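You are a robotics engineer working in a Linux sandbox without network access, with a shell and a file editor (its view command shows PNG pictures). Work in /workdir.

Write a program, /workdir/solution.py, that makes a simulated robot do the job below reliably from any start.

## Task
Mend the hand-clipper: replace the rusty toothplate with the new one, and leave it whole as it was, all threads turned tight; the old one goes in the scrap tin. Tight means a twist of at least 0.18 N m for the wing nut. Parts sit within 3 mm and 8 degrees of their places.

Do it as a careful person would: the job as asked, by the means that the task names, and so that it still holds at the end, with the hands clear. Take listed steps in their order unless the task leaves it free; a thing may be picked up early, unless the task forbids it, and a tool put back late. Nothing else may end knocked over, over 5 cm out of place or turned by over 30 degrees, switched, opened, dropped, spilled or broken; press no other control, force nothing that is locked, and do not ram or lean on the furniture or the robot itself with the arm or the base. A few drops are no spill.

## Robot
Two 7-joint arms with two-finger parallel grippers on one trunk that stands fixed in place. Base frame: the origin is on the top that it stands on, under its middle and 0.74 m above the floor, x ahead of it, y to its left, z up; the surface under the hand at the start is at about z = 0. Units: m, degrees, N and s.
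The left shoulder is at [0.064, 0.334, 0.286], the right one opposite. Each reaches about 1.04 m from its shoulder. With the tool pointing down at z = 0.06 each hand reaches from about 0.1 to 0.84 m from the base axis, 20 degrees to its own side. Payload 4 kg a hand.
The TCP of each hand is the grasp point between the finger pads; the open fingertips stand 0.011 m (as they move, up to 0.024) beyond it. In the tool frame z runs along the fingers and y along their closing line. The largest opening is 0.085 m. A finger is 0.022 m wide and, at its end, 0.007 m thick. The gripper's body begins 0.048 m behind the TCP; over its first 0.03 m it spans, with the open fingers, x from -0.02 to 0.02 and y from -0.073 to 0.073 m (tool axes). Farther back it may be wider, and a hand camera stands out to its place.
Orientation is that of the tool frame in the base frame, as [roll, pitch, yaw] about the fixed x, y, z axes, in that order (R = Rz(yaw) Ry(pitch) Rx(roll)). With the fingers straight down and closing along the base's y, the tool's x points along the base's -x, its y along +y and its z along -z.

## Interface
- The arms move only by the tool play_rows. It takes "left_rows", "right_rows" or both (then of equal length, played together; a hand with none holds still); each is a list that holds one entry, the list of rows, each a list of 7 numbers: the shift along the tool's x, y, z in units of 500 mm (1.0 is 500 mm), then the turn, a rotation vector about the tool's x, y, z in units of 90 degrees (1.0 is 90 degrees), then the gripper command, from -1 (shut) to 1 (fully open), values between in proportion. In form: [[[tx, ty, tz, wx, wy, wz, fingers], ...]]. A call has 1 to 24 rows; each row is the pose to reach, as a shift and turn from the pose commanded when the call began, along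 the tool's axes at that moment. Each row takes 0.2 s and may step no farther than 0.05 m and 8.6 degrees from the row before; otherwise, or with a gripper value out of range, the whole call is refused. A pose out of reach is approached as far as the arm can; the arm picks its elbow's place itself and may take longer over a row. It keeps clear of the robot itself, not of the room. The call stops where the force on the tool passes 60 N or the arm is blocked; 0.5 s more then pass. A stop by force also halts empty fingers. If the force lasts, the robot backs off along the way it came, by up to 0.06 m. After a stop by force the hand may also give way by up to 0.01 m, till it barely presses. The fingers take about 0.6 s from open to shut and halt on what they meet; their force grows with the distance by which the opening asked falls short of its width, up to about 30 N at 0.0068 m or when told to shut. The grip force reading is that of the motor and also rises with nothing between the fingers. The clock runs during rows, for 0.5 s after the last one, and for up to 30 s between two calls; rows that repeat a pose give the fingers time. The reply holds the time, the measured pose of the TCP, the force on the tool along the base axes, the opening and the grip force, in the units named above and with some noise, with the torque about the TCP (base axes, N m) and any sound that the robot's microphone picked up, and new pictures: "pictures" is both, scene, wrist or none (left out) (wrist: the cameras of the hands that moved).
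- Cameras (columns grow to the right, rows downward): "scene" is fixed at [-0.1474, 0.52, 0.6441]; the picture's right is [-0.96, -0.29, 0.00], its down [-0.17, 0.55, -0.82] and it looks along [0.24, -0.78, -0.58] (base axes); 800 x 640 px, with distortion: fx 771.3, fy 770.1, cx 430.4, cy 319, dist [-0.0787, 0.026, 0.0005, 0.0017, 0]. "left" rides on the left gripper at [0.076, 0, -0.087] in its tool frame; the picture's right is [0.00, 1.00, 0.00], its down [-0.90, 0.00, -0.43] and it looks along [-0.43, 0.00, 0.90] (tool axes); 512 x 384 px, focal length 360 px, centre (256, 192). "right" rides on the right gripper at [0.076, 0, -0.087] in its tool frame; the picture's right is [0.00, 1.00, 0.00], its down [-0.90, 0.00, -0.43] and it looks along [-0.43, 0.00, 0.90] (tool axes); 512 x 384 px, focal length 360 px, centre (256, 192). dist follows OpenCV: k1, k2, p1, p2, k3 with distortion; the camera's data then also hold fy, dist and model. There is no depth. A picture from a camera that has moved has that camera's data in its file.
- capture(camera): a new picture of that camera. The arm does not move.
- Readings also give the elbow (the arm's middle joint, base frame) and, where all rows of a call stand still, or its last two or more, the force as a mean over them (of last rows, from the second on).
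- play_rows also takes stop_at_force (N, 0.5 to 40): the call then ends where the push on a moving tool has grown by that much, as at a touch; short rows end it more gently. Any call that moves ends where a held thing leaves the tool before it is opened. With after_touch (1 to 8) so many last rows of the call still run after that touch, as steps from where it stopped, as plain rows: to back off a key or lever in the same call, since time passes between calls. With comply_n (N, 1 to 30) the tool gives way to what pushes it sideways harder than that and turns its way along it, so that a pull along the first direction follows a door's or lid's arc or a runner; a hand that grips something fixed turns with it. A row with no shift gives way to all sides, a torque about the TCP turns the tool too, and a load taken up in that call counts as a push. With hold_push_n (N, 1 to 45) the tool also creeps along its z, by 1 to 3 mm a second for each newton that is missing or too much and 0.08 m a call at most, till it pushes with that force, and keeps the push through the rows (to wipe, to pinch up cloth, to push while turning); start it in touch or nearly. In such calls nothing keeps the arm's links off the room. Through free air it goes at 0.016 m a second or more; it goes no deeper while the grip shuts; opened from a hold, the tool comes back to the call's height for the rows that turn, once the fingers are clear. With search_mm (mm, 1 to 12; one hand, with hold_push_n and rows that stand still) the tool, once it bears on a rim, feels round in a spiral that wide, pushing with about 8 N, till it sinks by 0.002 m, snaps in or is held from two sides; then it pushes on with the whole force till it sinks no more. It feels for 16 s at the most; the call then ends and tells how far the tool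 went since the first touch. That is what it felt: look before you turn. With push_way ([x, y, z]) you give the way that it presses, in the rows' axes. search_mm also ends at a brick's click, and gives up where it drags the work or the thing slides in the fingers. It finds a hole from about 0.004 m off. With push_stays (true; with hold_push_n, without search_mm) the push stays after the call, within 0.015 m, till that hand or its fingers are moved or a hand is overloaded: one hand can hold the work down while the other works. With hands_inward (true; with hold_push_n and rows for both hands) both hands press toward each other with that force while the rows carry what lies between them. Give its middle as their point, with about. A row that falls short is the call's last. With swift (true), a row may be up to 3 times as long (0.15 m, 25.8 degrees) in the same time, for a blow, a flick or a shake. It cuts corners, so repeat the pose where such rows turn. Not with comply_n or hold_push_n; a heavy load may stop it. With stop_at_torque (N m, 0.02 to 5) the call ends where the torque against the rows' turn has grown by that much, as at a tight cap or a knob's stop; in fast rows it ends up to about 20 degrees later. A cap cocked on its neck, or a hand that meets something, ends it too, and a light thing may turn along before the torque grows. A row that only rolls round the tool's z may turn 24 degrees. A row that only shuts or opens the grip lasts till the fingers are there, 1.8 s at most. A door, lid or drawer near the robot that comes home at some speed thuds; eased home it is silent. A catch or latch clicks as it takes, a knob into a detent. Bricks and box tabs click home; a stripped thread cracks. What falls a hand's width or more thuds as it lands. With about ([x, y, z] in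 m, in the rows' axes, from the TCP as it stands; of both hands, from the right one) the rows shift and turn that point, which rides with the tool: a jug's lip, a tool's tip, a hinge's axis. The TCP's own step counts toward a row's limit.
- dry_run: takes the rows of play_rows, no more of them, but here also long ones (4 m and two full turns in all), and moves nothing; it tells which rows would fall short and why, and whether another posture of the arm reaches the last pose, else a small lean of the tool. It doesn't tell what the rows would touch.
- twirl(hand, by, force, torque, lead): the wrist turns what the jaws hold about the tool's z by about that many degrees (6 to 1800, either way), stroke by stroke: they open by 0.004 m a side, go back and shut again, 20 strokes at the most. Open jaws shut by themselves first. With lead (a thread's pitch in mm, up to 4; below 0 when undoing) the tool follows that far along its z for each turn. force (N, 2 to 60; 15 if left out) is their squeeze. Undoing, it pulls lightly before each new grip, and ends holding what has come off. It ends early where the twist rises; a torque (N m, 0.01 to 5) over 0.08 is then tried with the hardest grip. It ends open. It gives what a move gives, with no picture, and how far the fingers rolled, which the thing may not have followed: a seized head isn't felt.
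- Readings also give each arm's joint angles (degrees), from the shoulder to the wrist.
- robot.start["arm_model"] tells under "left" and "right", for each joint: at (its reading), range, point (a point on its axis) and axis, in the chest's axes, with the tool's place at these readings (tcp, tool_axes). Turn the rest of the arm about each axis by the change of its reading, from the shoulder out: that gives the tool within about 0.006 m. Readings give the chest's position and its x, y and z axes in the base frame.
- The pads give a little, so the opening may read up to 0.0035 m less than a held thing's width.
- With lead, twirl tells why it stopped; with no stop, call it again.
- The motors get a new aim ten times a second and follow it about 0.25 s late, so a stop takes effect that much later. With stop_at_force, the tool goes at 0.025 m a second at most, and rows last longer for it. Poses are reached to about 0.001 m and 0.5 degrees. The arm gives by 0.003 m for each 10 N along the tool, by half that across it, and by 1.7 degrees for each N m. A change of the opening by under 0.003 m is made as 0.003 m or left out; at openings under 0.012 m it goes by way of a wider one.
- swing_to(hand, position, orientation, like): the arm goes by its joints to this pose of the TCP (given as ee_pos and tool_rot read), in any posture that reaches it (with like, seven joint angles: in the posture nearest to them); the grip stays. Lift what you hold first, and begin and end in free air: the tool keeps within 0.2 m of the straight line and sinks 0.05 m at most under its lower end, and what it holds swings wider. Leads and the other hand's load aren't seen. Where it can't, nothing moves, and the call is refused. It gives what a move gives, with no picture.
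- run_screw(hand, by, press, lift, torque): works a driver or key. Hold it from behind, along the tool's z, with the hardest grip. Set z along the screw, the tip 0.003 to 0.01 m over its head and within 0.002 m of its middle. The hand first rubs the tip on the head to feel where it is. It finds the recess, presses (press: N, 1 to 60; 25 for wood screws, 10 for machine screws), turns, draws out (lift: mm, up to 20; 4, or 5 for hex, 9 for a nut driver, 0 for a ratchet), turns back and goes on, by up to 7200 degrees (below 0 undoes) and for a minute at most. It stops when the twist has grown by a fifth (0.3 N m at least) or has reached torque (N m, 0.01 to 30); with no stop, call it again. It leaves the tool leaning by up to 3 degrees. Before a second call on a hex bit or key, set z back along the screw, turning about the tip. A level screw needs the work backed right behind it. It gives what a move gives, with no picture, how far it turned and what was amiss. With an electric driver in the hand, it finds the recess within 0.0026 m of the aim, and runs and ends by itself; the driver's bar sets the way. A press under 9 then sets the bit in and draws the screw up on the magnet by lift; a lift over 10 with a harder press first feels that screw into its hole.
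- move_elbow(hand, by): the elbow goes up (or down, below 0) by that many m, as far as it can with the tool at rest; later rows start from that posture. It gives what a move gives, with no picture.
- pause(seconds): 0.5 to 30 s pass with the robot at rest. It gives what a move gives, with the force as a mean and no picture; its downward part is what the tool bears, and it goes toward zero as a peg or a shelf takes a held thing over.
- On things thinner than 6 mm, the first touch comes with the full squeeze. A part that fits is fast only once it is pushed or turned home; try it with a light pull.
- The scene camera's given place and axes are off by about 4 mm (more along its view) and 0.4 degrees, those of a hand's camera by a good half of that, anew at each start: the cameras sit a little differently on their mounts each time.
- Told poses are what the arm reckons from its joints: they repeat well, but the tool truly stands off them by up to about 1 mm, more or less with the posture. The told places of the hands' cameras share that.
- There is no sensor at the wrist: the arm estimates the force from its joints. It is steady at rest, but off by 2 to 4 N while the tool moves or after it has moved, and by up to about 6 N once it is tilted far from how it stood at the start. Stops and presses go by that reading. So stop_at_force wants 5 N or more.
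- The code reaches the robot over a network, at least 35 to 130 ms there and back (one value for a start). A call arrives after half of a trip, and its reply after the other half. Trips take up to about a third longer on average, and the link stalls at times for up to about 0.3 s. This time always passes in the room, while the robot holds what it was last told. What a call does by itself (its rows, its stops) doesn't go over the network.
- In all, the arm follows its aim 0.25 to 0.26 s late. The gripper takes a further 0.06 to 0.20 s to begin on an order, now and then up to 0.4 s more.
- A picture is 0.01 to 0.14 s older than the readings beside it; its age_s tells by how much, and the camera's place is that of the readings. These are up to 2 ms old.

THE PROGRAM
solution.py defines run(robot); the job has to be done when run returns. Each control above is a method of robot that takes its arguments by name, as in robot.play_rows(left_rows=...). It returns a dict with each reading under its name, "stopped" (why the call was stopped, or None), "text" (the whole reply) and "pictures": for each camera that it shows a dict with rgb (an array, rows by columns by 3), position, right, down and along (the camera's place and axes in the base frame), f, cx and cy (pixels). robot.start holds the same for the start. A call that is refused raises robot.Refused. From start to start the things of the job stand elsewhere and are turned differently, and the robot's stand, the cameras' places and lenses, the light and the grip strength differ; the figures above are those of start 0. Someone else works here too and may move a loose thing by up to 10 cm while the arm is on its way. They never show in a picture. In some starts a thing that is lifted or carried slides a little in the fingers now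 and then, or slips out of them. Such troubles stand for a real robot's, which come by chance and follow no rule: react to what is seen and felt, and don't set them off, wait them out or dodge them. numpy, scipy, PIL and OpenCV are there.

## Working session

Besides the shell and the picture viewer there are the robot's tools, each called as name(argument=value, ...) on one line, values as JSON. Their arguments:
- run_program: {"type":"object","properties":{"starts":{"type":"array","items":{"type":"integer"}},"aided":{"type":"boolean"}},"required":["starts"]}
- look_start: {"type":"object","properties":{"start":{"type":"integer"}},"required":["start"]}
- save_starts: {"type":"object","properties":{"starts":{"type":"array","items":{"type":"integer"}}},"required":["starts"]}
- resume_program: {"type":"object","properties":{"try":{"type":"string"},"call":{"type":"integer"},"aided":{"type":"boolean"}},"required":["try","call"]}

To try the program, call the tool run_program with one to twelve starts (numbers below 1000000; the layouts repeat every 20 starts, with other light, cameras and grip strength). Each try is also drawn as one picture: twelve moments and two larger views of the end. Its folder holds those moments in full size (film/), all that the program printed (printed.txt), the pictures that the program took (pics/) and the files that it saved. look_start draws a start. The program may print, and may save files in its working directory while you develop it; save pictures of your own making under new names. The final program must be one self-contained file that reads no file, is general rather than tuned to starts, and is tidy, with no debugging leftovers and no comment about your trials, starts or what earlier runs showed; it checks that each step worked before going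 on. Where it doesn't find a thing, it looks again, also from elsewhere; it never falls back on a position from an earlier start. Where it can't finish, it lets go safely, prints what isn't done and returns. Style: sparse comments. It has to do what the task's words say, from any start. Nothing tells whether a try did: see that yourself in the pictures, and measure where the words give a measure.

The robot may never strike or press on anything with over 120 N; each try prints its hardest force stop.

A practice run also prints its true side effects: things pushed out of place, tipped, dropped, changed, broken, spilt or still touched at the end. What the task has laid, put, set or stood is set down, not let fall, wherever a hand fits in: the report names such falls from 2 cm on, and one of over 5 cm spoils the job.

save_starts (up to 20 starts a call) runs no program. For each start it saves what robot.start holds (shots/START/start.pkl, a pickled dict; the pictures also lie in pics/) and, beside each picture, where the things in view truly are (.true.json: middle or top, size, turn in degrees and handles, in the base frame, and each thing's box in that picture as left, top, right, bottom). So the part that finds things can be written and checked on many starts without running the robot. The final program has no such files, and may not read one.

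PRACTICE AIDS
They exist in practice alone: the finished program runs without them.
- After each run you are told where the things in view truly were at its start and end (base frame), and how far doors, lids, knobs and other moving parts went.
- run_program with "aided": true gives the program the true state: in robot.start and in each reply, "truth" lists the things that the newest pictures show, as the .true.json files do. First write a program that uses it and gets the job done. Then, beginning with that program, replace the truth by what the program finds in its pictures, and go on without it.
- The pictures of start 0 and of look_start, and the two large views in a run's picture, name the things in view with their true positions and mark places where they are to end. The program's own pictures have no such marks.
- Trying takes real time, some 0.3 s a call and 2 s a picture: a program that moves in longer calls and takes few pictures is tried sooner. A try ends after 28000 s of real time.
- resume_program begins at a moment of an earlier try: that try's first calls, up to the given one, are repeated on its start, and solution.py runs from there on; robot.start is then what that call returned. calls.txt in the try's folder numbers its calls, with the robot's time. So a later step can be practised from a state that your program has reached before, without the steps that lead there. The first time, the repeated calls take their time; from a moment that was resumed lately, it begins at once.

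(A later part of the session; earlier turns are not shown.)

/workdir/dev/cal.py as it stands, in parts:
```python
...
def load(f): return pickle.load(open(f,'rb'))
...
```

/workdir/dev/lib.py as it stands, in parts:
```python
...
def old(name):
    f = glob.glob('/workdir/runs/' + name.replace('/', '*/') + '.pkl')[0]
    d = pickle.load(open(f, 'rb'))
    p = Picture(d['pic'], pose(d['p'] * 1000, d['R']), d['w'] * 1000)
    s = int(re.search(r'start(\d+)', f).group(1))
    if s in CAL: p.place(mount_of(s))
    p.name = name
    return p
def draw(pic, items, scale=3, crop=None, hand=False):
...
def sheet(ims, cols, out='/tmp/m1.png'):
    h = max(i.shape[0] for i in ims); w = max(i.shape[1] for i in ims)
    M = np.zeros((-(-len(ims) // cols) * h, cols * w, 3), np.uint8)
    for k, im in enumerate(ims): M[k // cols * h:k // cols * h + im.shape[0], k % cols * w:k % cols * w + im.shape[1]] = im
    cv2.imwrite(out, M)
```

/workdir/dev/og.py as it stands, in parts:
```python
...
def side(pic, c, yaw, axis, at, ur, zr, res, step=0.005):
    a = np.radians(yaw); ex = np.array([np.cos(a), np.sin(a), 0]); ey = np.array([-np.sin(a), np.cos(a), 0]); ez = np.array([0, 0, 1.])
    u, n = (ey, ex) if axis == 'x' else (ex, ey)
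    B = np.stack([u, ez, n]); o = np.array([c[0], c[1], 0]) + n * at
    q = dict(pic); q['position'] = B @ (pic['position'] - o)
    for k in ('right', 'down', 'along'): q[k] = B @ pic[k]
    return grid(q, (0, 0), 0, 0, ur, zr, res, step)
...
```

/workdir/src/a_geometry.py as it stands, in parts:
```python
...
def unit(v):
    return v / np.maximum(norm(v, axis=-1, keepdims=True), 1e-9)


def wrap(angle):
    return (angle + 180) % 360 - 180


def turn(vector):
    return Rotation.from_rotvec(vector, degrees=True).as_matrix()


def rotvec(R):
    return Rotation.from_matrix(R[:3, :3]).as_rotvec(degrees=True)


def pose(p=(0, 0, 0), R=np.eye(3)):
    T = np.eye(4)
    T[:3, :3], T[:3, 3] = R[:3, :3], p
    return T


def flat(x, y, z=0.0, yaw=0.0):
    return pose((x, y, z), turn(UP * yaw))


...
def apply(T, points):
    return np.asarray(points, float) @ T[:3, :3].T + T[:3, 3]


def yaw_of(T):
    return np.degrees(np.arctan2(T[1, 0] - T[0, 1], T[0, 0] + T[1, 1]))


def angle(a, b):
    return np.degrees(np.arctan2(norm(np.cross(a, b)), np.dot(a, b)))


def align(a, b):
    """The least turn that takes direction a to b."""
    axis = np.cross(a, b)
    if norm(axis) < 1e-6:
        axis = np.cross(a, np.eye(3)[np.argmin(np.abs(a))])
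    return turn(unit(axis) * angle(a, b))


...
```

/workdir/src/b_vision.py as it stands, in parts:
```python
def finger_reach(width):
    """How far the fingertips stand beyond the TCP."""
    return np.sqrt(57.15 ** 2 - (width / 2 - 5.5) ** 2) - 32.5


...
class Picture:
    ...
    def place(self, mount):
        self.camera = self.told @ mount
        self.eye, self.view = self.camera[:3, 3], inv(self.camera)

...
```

View /tmp/m1.png

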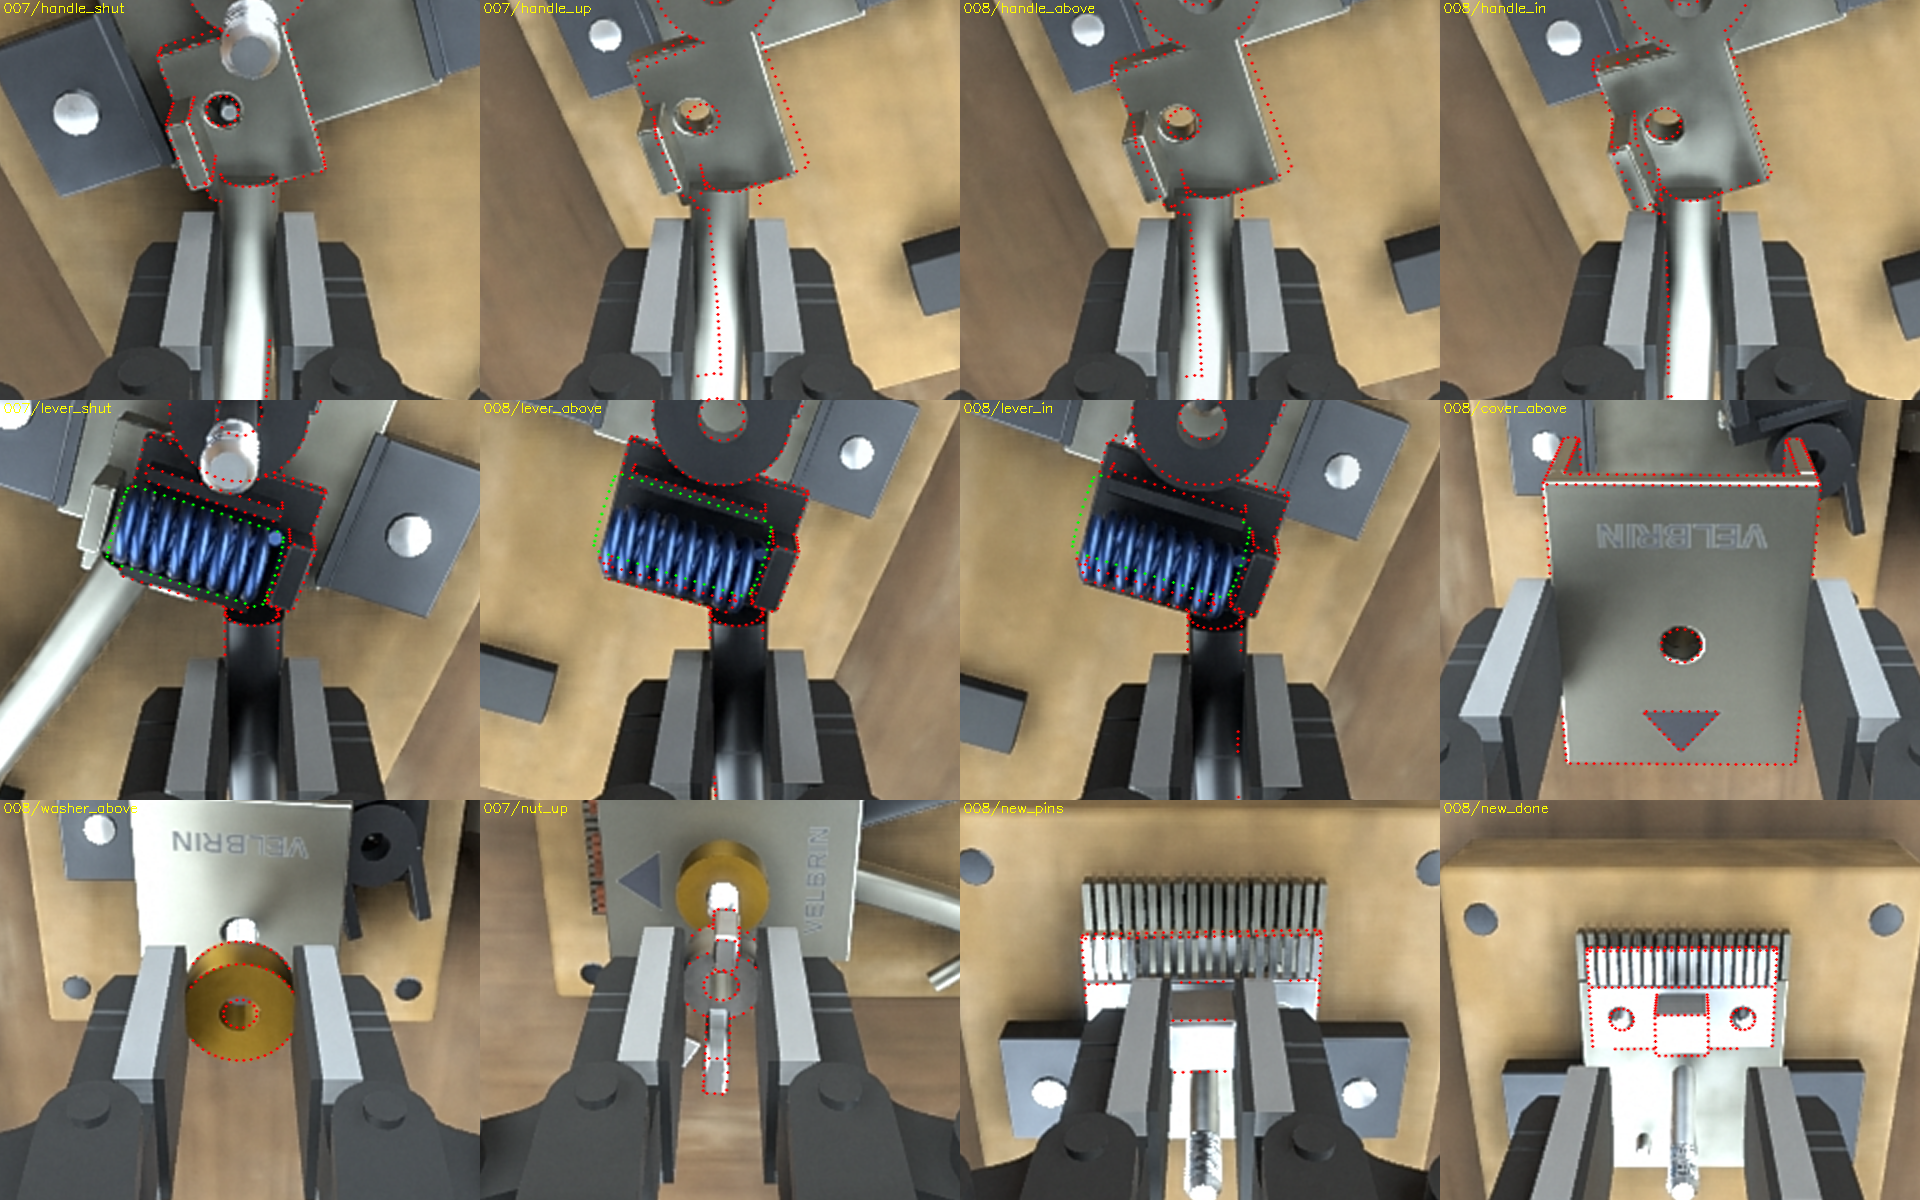

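```bash
cd /workdir/dev; cat > t2.py <<'EOF'
from lib import *
np.set_printoptions(precision=2, suppress=True, linewidth=200)
C = flat(240.23, -164.64, 0, 0.03); ims = []
DOWN = np.diag([-1., 1, -1])
def grip(x, y, z, yaw, w): return pose((x, y, z + finger_reach(w)), turn(UP * yaw) @ DOWN)
G0 = inv(grip(-14.5, -47, 36.5, 252.6, 9.7))
for name in ('007/handle_shut', '007/handle_up', '007/handle_down', '008/handle_shut', '008/handle_above', '008/handle_in'):
    p = old(name); res = []
    fr = p.tool @ pose((0, 0, 20))
    for roll in (-8, 0, 8):
      for piv in (-5, 0, 5):
        for dx in (-2, 0, 2):
            T = fr @ pose((dx, 0, 0), turn([roll, piv, 0])) @ inv(fr) @ p.tool @ G0
            res.append(fit(HANDLE, T, [p], [3, .5, 2, 5, 4, 1.5], fr))
    res.sort(key=lambda r: -r[1]); T, s = res[0]
    D = inv(fr) @ T @ inv(G0) @ inv(p.tool) @ fr
    print(name, [round(r[1], 2) for r in res[:27:4]], 'slide', D[:3, 3], rotvec(D), 'hole', apply(inv(C) @ T, [0, 0, 35]), rotvec(T))
    ims.append(draw(p, [(HANDLE, T)], 2, (200, 330)))
sheet(ims[:5], 5)
EOF
python t2.py
```

```text
007/handle_shut [np.float64(0.56), np.float64(0.55), np.float64(0.54), np.float64(0.53), np.float64(0.35), np.float64(0.3), np.float64(0.26)] slide [ 1.89 -0.27  0.82] [-0.31  0.23  0.67] hole [-0.33  0.13 34.63] [-0.01 -0.74 -2.36]
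007/handle_up [np.float64(0.52), np.float64(0.51), np.float64(0.49), np.float64(0.46), np.float64(0.31), np.float64(0.26), np.float64(0.24)] slide [ 1.96 -0.27  0.7 ] [0.66 0.03 0.55] hole [-1.97  1.6  87.28] [ 0.17  0.43 -2.15]
007/handle_down [np.float64(0.7), np.float64(0.7), np.float64(0.69), np.float64(0.69), np.float64(0.5), np.float64(0.41), np.float64(0.36)] slide [ 1.92 -0.24  0.15] [-0.2  -1.   -0.09] hole [158.17 561.21  -0.85] [-1.07 -0.07 -1.52]
008/handle_shut [np.float64(0.68), np.float64(0.68), np.float64(0.68), np.float64(0.67), np.float64(0.67), np.float64(0.64), np.float64(0.39)] slide [0.56 0.07 0.2 ] [-0.61 -1.13 -0.2 ] hole [156.37 561.45  -1.2 ] [-1.49 -0.26 -1.  ]
008/handle_above [np.float64(0.5), np.float64(0.47), np.float64(0.46), np.float64(0.38), np.float64(0.36), np.float64(0.32), np.float64(0.27)] slide [ 1.12 -0.01 -0.61] [ 0.36 -2.28 -0.75] hole [-3.09 -0.58 86.33] [-2.25  1.12 -0.55]
008/handle_in [np.float64(0.53), np.float64(0.5), np.float64(0.45), np.float64(0.43), np.float64(0.4), np.float64(0.37), np.float64(0.32)] slide [ 0.11 -0.05  0.89] [-0.26  4.32 -0.17] hole [-2.52 -1.84 77.36] [ 4.19 -1.74 -1.03]
```

View /tmp/m1.png

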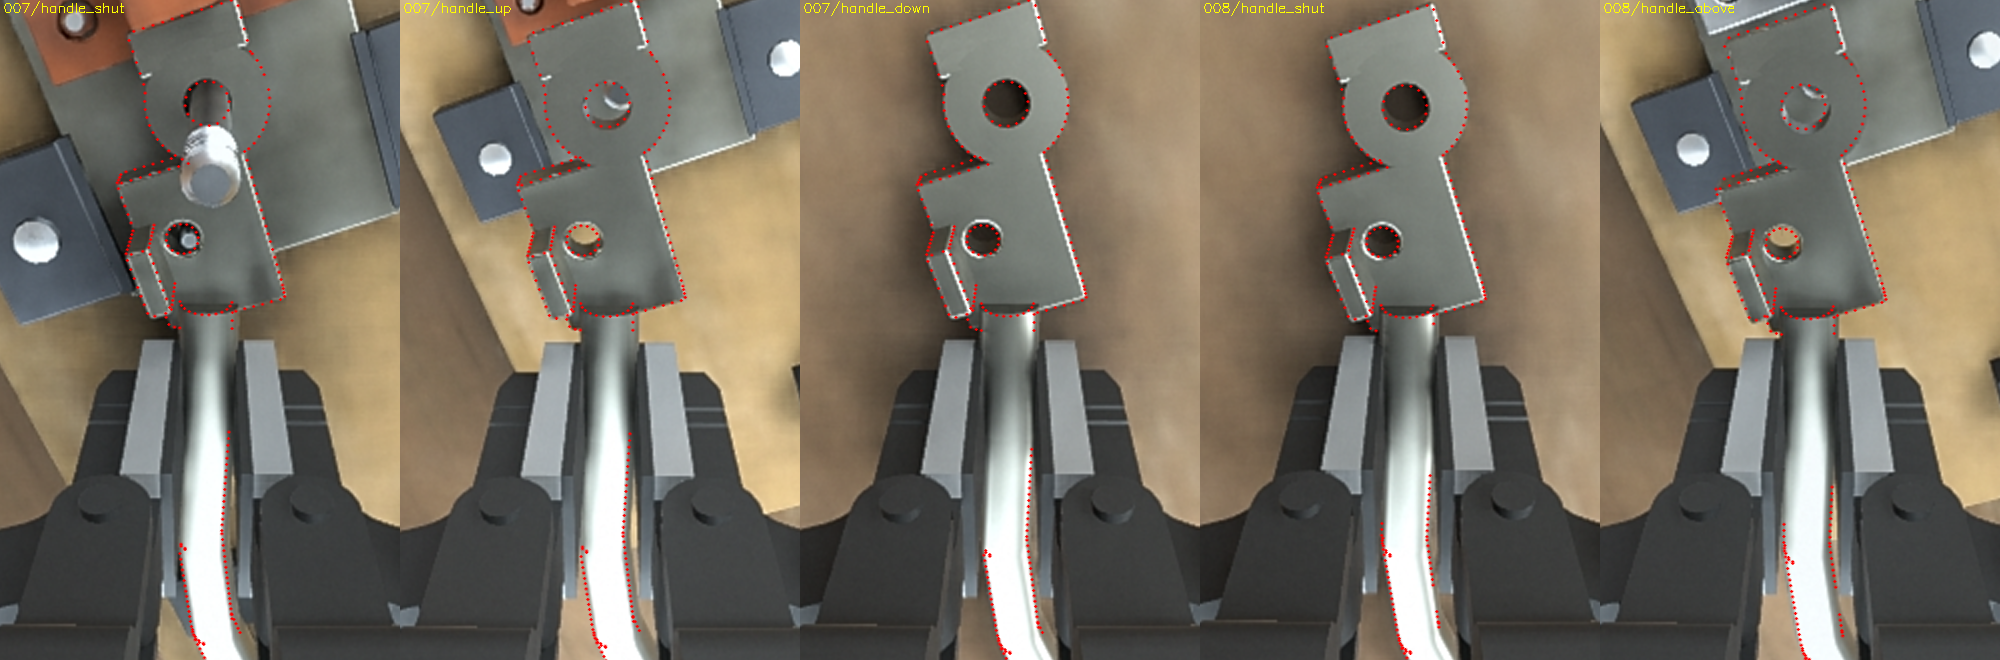

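```bash
cd /workdir/src; cat > d_arm.py <<'EOF'


DOWN = np.diag([-1.0, 1.0, -1.0])
SHOULDERS = {'left': np.array([60.0, 330.0, 286.0]), 'right': np.array([60.0, -330.0, 286.0])}
UPPER_ARM, FOREARM, HAND = 420.8, 314.4, 309.5
LENS, GAZE = np.array([76.0, 0.0, -87.0]), 25.5


class Trouble(Exception):
    """A step went wrong, and may be tried again."""


class Slipped(Trouble):
    pass


def tool_pose(p, yaw, tilt=0.0):
    """Fingers down; at yaw 0 they close along y with the camera toward -x. Tilt lowers the camera's side."""
    return pose(p, turn(UP * yaw) @ DOWN @ turn([0, -tilt, 0]))


def view_pose(target, yaw, distance, slant=GAZE):
    """The tool pose whose camera looks at the target, that many degrees off the vertical."""
    T = tool_pose((0, 0, 0), yaw, slant - GAZE)
    return pose(target - apply(T, LENS + turn([0, -GAZE, 0]) @ UP * distance), T)


def lean(T):
    return rotvec(align(-UP, T[:3, 2]))


def heading(T):
    return yaw_of(turn(-lean(T)) @ T[:3, :3] @ DOWN)


def bearing(v):
    return np.degrees(np.arctan2(v[1], v[0]))


def posture(T):
    """The left arm with its elbow up: mm left to the ends of its reach, wrist roll, and elbow and wrist points."""
    shoulder, wrist = SHOULDERS['left'], apply(T, (0, 0, -HAND))
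    line = wrist - shoulder
    d = np.clip(norm(line), 120, UPPER_ARM + FOREARM - 1)
    across = unit(np.cross(UP, line))
    elbow = shoulder + UPPER_ARM * turn(-across * np.degrees(np.arccos((UPPER_ARM ** 2 + d * d - FOREARM ** 2) / (2 * UPPER_ARM * d)))) @ unit(line)
    bend = np.cross(wrist - elbow, T[:3, 2])
    bend = unit(bend * np.sign(bend @ across) + 20 * across)
    roll = wrap(180 + np.degrees(np.arctan2(np.cross(bend, T[:3, 1]) @ T[:3, 2], bend @ T[:3, 1])))
    room = min(norm(line) - 245, 722 - norm(line), norm(line[:2]) - 150, 5 * (112 - angle(wrist - elbow, T[:3, 2])))
    return room, roll, elbow, wrist


def between(A, B, spin, shares):
    a, b, yaw = lean(A), lean(B), heading(A)
    return [pose(A[:3, 3] + (B[:3, 3] - A[:3, 3]) * s, turn(a + (b - a) * s) @ turn(UP * (yaw + spin * s)) @ DOWN) for s in shares]


class Arm:
    def __init__(self, robot, side):
        self.robot, self.side, self.mount = robot, side, np.eye(4)
        self.read(robot.start)
        self.aim, self.opening = self.tool.copy(), self.width

    def read(self, reply):
        def get(key):
            return np.array(reply[f'{self.side}_{key}'], float)
        self.tool = pose(get('ee_pos') * 1000, Rotation.from_euler('xyz', get('tool_rot'), degrees=True).as_matrix())
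        self.width, self.joints = float(get('gripper_width')) * 1000, get('joint angles')
        self.force, self.torque = get('contact_force'), get('ft_torque')
        self.reply = reply

    def rows(self, poses, openings):
        steps = [inv(self.aim) @ T for T in poses]
        return {self.side + '_rows': [[[float(v) for v in (*S[:3, 3] / 500, *rotvec(S) / 90, np.clip(w / 42.5 - 1, -1, 1))]
                                       for S, w in zip(steps, openings)]]}

    def play(self, poses, openings=None, **options):
        """Returns None when the rows ran to their end, else 'touch', 'short' or 'blocked'."""
        openings = openings or [self.opening] * len(poses)
        for i in range(0, len(poses), 24):
            part = poses[i:i + 24]
            self.read(self.robot.play_rows(**self.rows(part, openings[i:i + 24]), **options))
            stopped, self.opening = self.reply['stopped'] or '', openings[i:i + 24][-1]
            if "row's line" in stopped:
                line = [T for A, B in zip([self.aim] + part, part) for T in between(A, B, wrap(heading(B) - heading(A)), np.linspace(0, 1, 11))]
                self.aim = min(line, key=lambda T: norm((T - self.tool)[:3] * (50, 50, 50, 1)))
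                return 'touch'
            if stopped or 'out of reach' in self.reply['text']:
                self.aim = self.tool.copy()
                if 'left the tool' in stopped:
                    raise Slipped('it slipped out of the fingers')
                return 'touch' if 'as was asked' in stopped else 'blocked' if stopped else 'short'
            self.aim = part[-1].copy()
        return None

    def spin(self, T):
        """The turn about the vertical to T that the wrist's range allows."""
        least = wrap(heading(T) - heading(self.aim))
        if self.side == 'right' or abs(least) < 25 and norm(T[:3, 3] - self.aim[:3, 3]) < 120:
            return least
        (_, now, _, wrist), (_, then, _, goal) = posture(self.aim), posture(T)
        now += 360 * round((self.joints[6] - now) / 360)
        now += wrap(bearing(goal - SHOULDERS['left']) - bearing(wrist - SHOULDERS['left']))
        rolls = {s: then + 360 * round((now - s - then) / 360) for s in (least, least - 360, least + 360)}
        return min(rolls, key=lambda s: abs(s) + 25 * max(abs(rolls[s]) - 175, 0))

    def path(self, T, pace, spin=None):
        spin = self.spin(T) if spin is None else spin
        n = int(np.ceil(max(norm(T[:3, 3] - self.aim[:3, 3]) / pace, (abs(spin) + norm(lean(T) - lean(self.aim))) / 8, 1)))
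        return between(self.aim, T, spin, np.arange(1, n + 1) / n)

    def move(self, T, opening=None, pace=40, **options):
        poses = self.path(T, pace)
        return self.play(poses, None if opening is None else [opening] * len(poses), **options)

    def grip(self, opening):
        self.play([self.aim], [opening])

    def miss(self, T, point):
        return apply(T, point) - apply(self.tool, point)

    def settle(self, T, point=(0, 0, 0), within=0.4, tries=4):
        """Take out the arm's steady error at a point of the tool."""
        for _ in range(tries):
            if np.abs(self.miss(T, point)).max() <= within and norm(rotvec(inv(T) @ self.tool)) < 0.45:
                break
            error = inv(self.aim) @ self.tool
            self.aim = self.aim @ pose(0.7 * error[:3, 3], turn(0.7 * rotvec(error)))
            self.move(T)

    def raise_elbow(self):
        self.read(self.robot.move_elbow(hand=self.side, by=0.3))

    def picture(self):
        reply = self.robot.capture(camera=self.side)
        self.read(reply)
        picture = Picture(reply['pictures'][self.side], self.tool, self.width)
        picture.place(self.mount)
        return picture
EOF
cat > ../dev/hook.py <<'EOF'


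import pickle as _pickle, sys as _sys
np.set_printoptions(precision=2, suppress=True, linewidth=200)
_count = [0]
_picture = Arm.picture
def _logged(self):
    p = _picture(self); _count[0] += 1
    who = _sys._getframe(1).f_code.co_name + '-' + _sys._getframe(2).f_code.co_name
    p.name = f'{_count[0]:03d}_{who}'
    d = dict(self.reply['pictures'][self.side]); d['rgb'] = cv2.imencode('.png', d['rgb'])[1]
    _pickle.dump(dict(pic=d, tool=self.tool, width=self.width, mount=self.mount, truth=self.reply.get('truth'), t=self.reply['t'], state=_state()), open(p.name.replace('<', '').replace('>', '') + '.pk', 'wb'))
    return p
_state = lambda: None
Arm.picture = _logged
_play = Arm.play
def _played(self, poses, openings=None, **o):
    try: r = _play(self, poses, openings, **o)
    except Slipped:
        print('   SLIP at', self.tool[:3, 3], 't', self.reply['t']); raise
    if r in ('short', 'blocked'): print('   ', r, self.tool[:3, 3], 't', self.reply['t'], [l[:170] for l in self.reply['text'].split('\n') if 'reach' in l or 'stopped' in l][:1])
    return r
Arm.play = _played
EOF
cat >> ../dev/lib.py <<'EOF'
np.set_printoptions(precision=2, suppress=True, linewidth=200)
def pk(f):
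    if not f.startswith('/'): f = sorted(glob.glob('/workdir/runs/' + f.replace('/', '*/') + '*.pk'))[0]
    d = pickle.load(open(f, 'rb')); d['pic']['rgb'] = cv2.imdecode(d['pic']['rgb'], 1)
    p = Picture(d['pic'], d['tool'], d['width']); p.place(d['mount']); p.name = '/'.join(f.split('/')[-2:])[:-3]; p.d = d
    return p
def pks(run, pat=''):
    return [pk(f) for f in sorted(glob.glob(f'/workdir/runs/{run}*/*{pat}*.pk'))]
def small(p, s=0.6):
    im = cv2.resize(p.rgb[..., ::-1], None, fx=s, fy=s, interpolation=cv2.INTER_AREA); cv2.putText(im, p.name[:44], (3, 12), 0, 0.4, (0, 255, 255), 1); return im
EOF
cat > ../dev/e9.py <<'EOF'


def run(robot):
    L, R = Arm(robot, 'left'), Arm(robot, 'right')
    for A in (L, R): A.move(pose([*A.aim[:2, 3], 400], A.aim))
    b = bearing(R.aim[:3, 3] - SHOULDERS['right'])
    R.move(tool_pose(SHOULDERS['right'] + turn(UP * b) @ [300, 0, 114], heading(R.aim)))
    R.move(tool_pose(SHOULDERS['right'] + turn(UP * -80) @ [300, 0, 114], heading(R.aim) - 80 - b)); R.raise_elbow()
    print(R.tool[:3, 3], R.joints)
    for (x, y), yaw, tilt in [((400, 0), 0, -15), ((400, 230), 30, -15), ((350, 200), 180, 0), ((330, 20), 180, -5), ((300, -130), 180, -10), ((240, -120), 90, -22)]:
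        T = tool_pose((x, y, 400), yaw, tilt)
        L.move(T); L.raise_elbow(); L.picture(); print(L.joints, np.array(posture(L.tool)[:2]))
EOF
cat a_*.py b_*.py c_*.py d_*.py ../dev/hook.py ../dev/e9.py > ../solution.py
```

```text
(no output)
```

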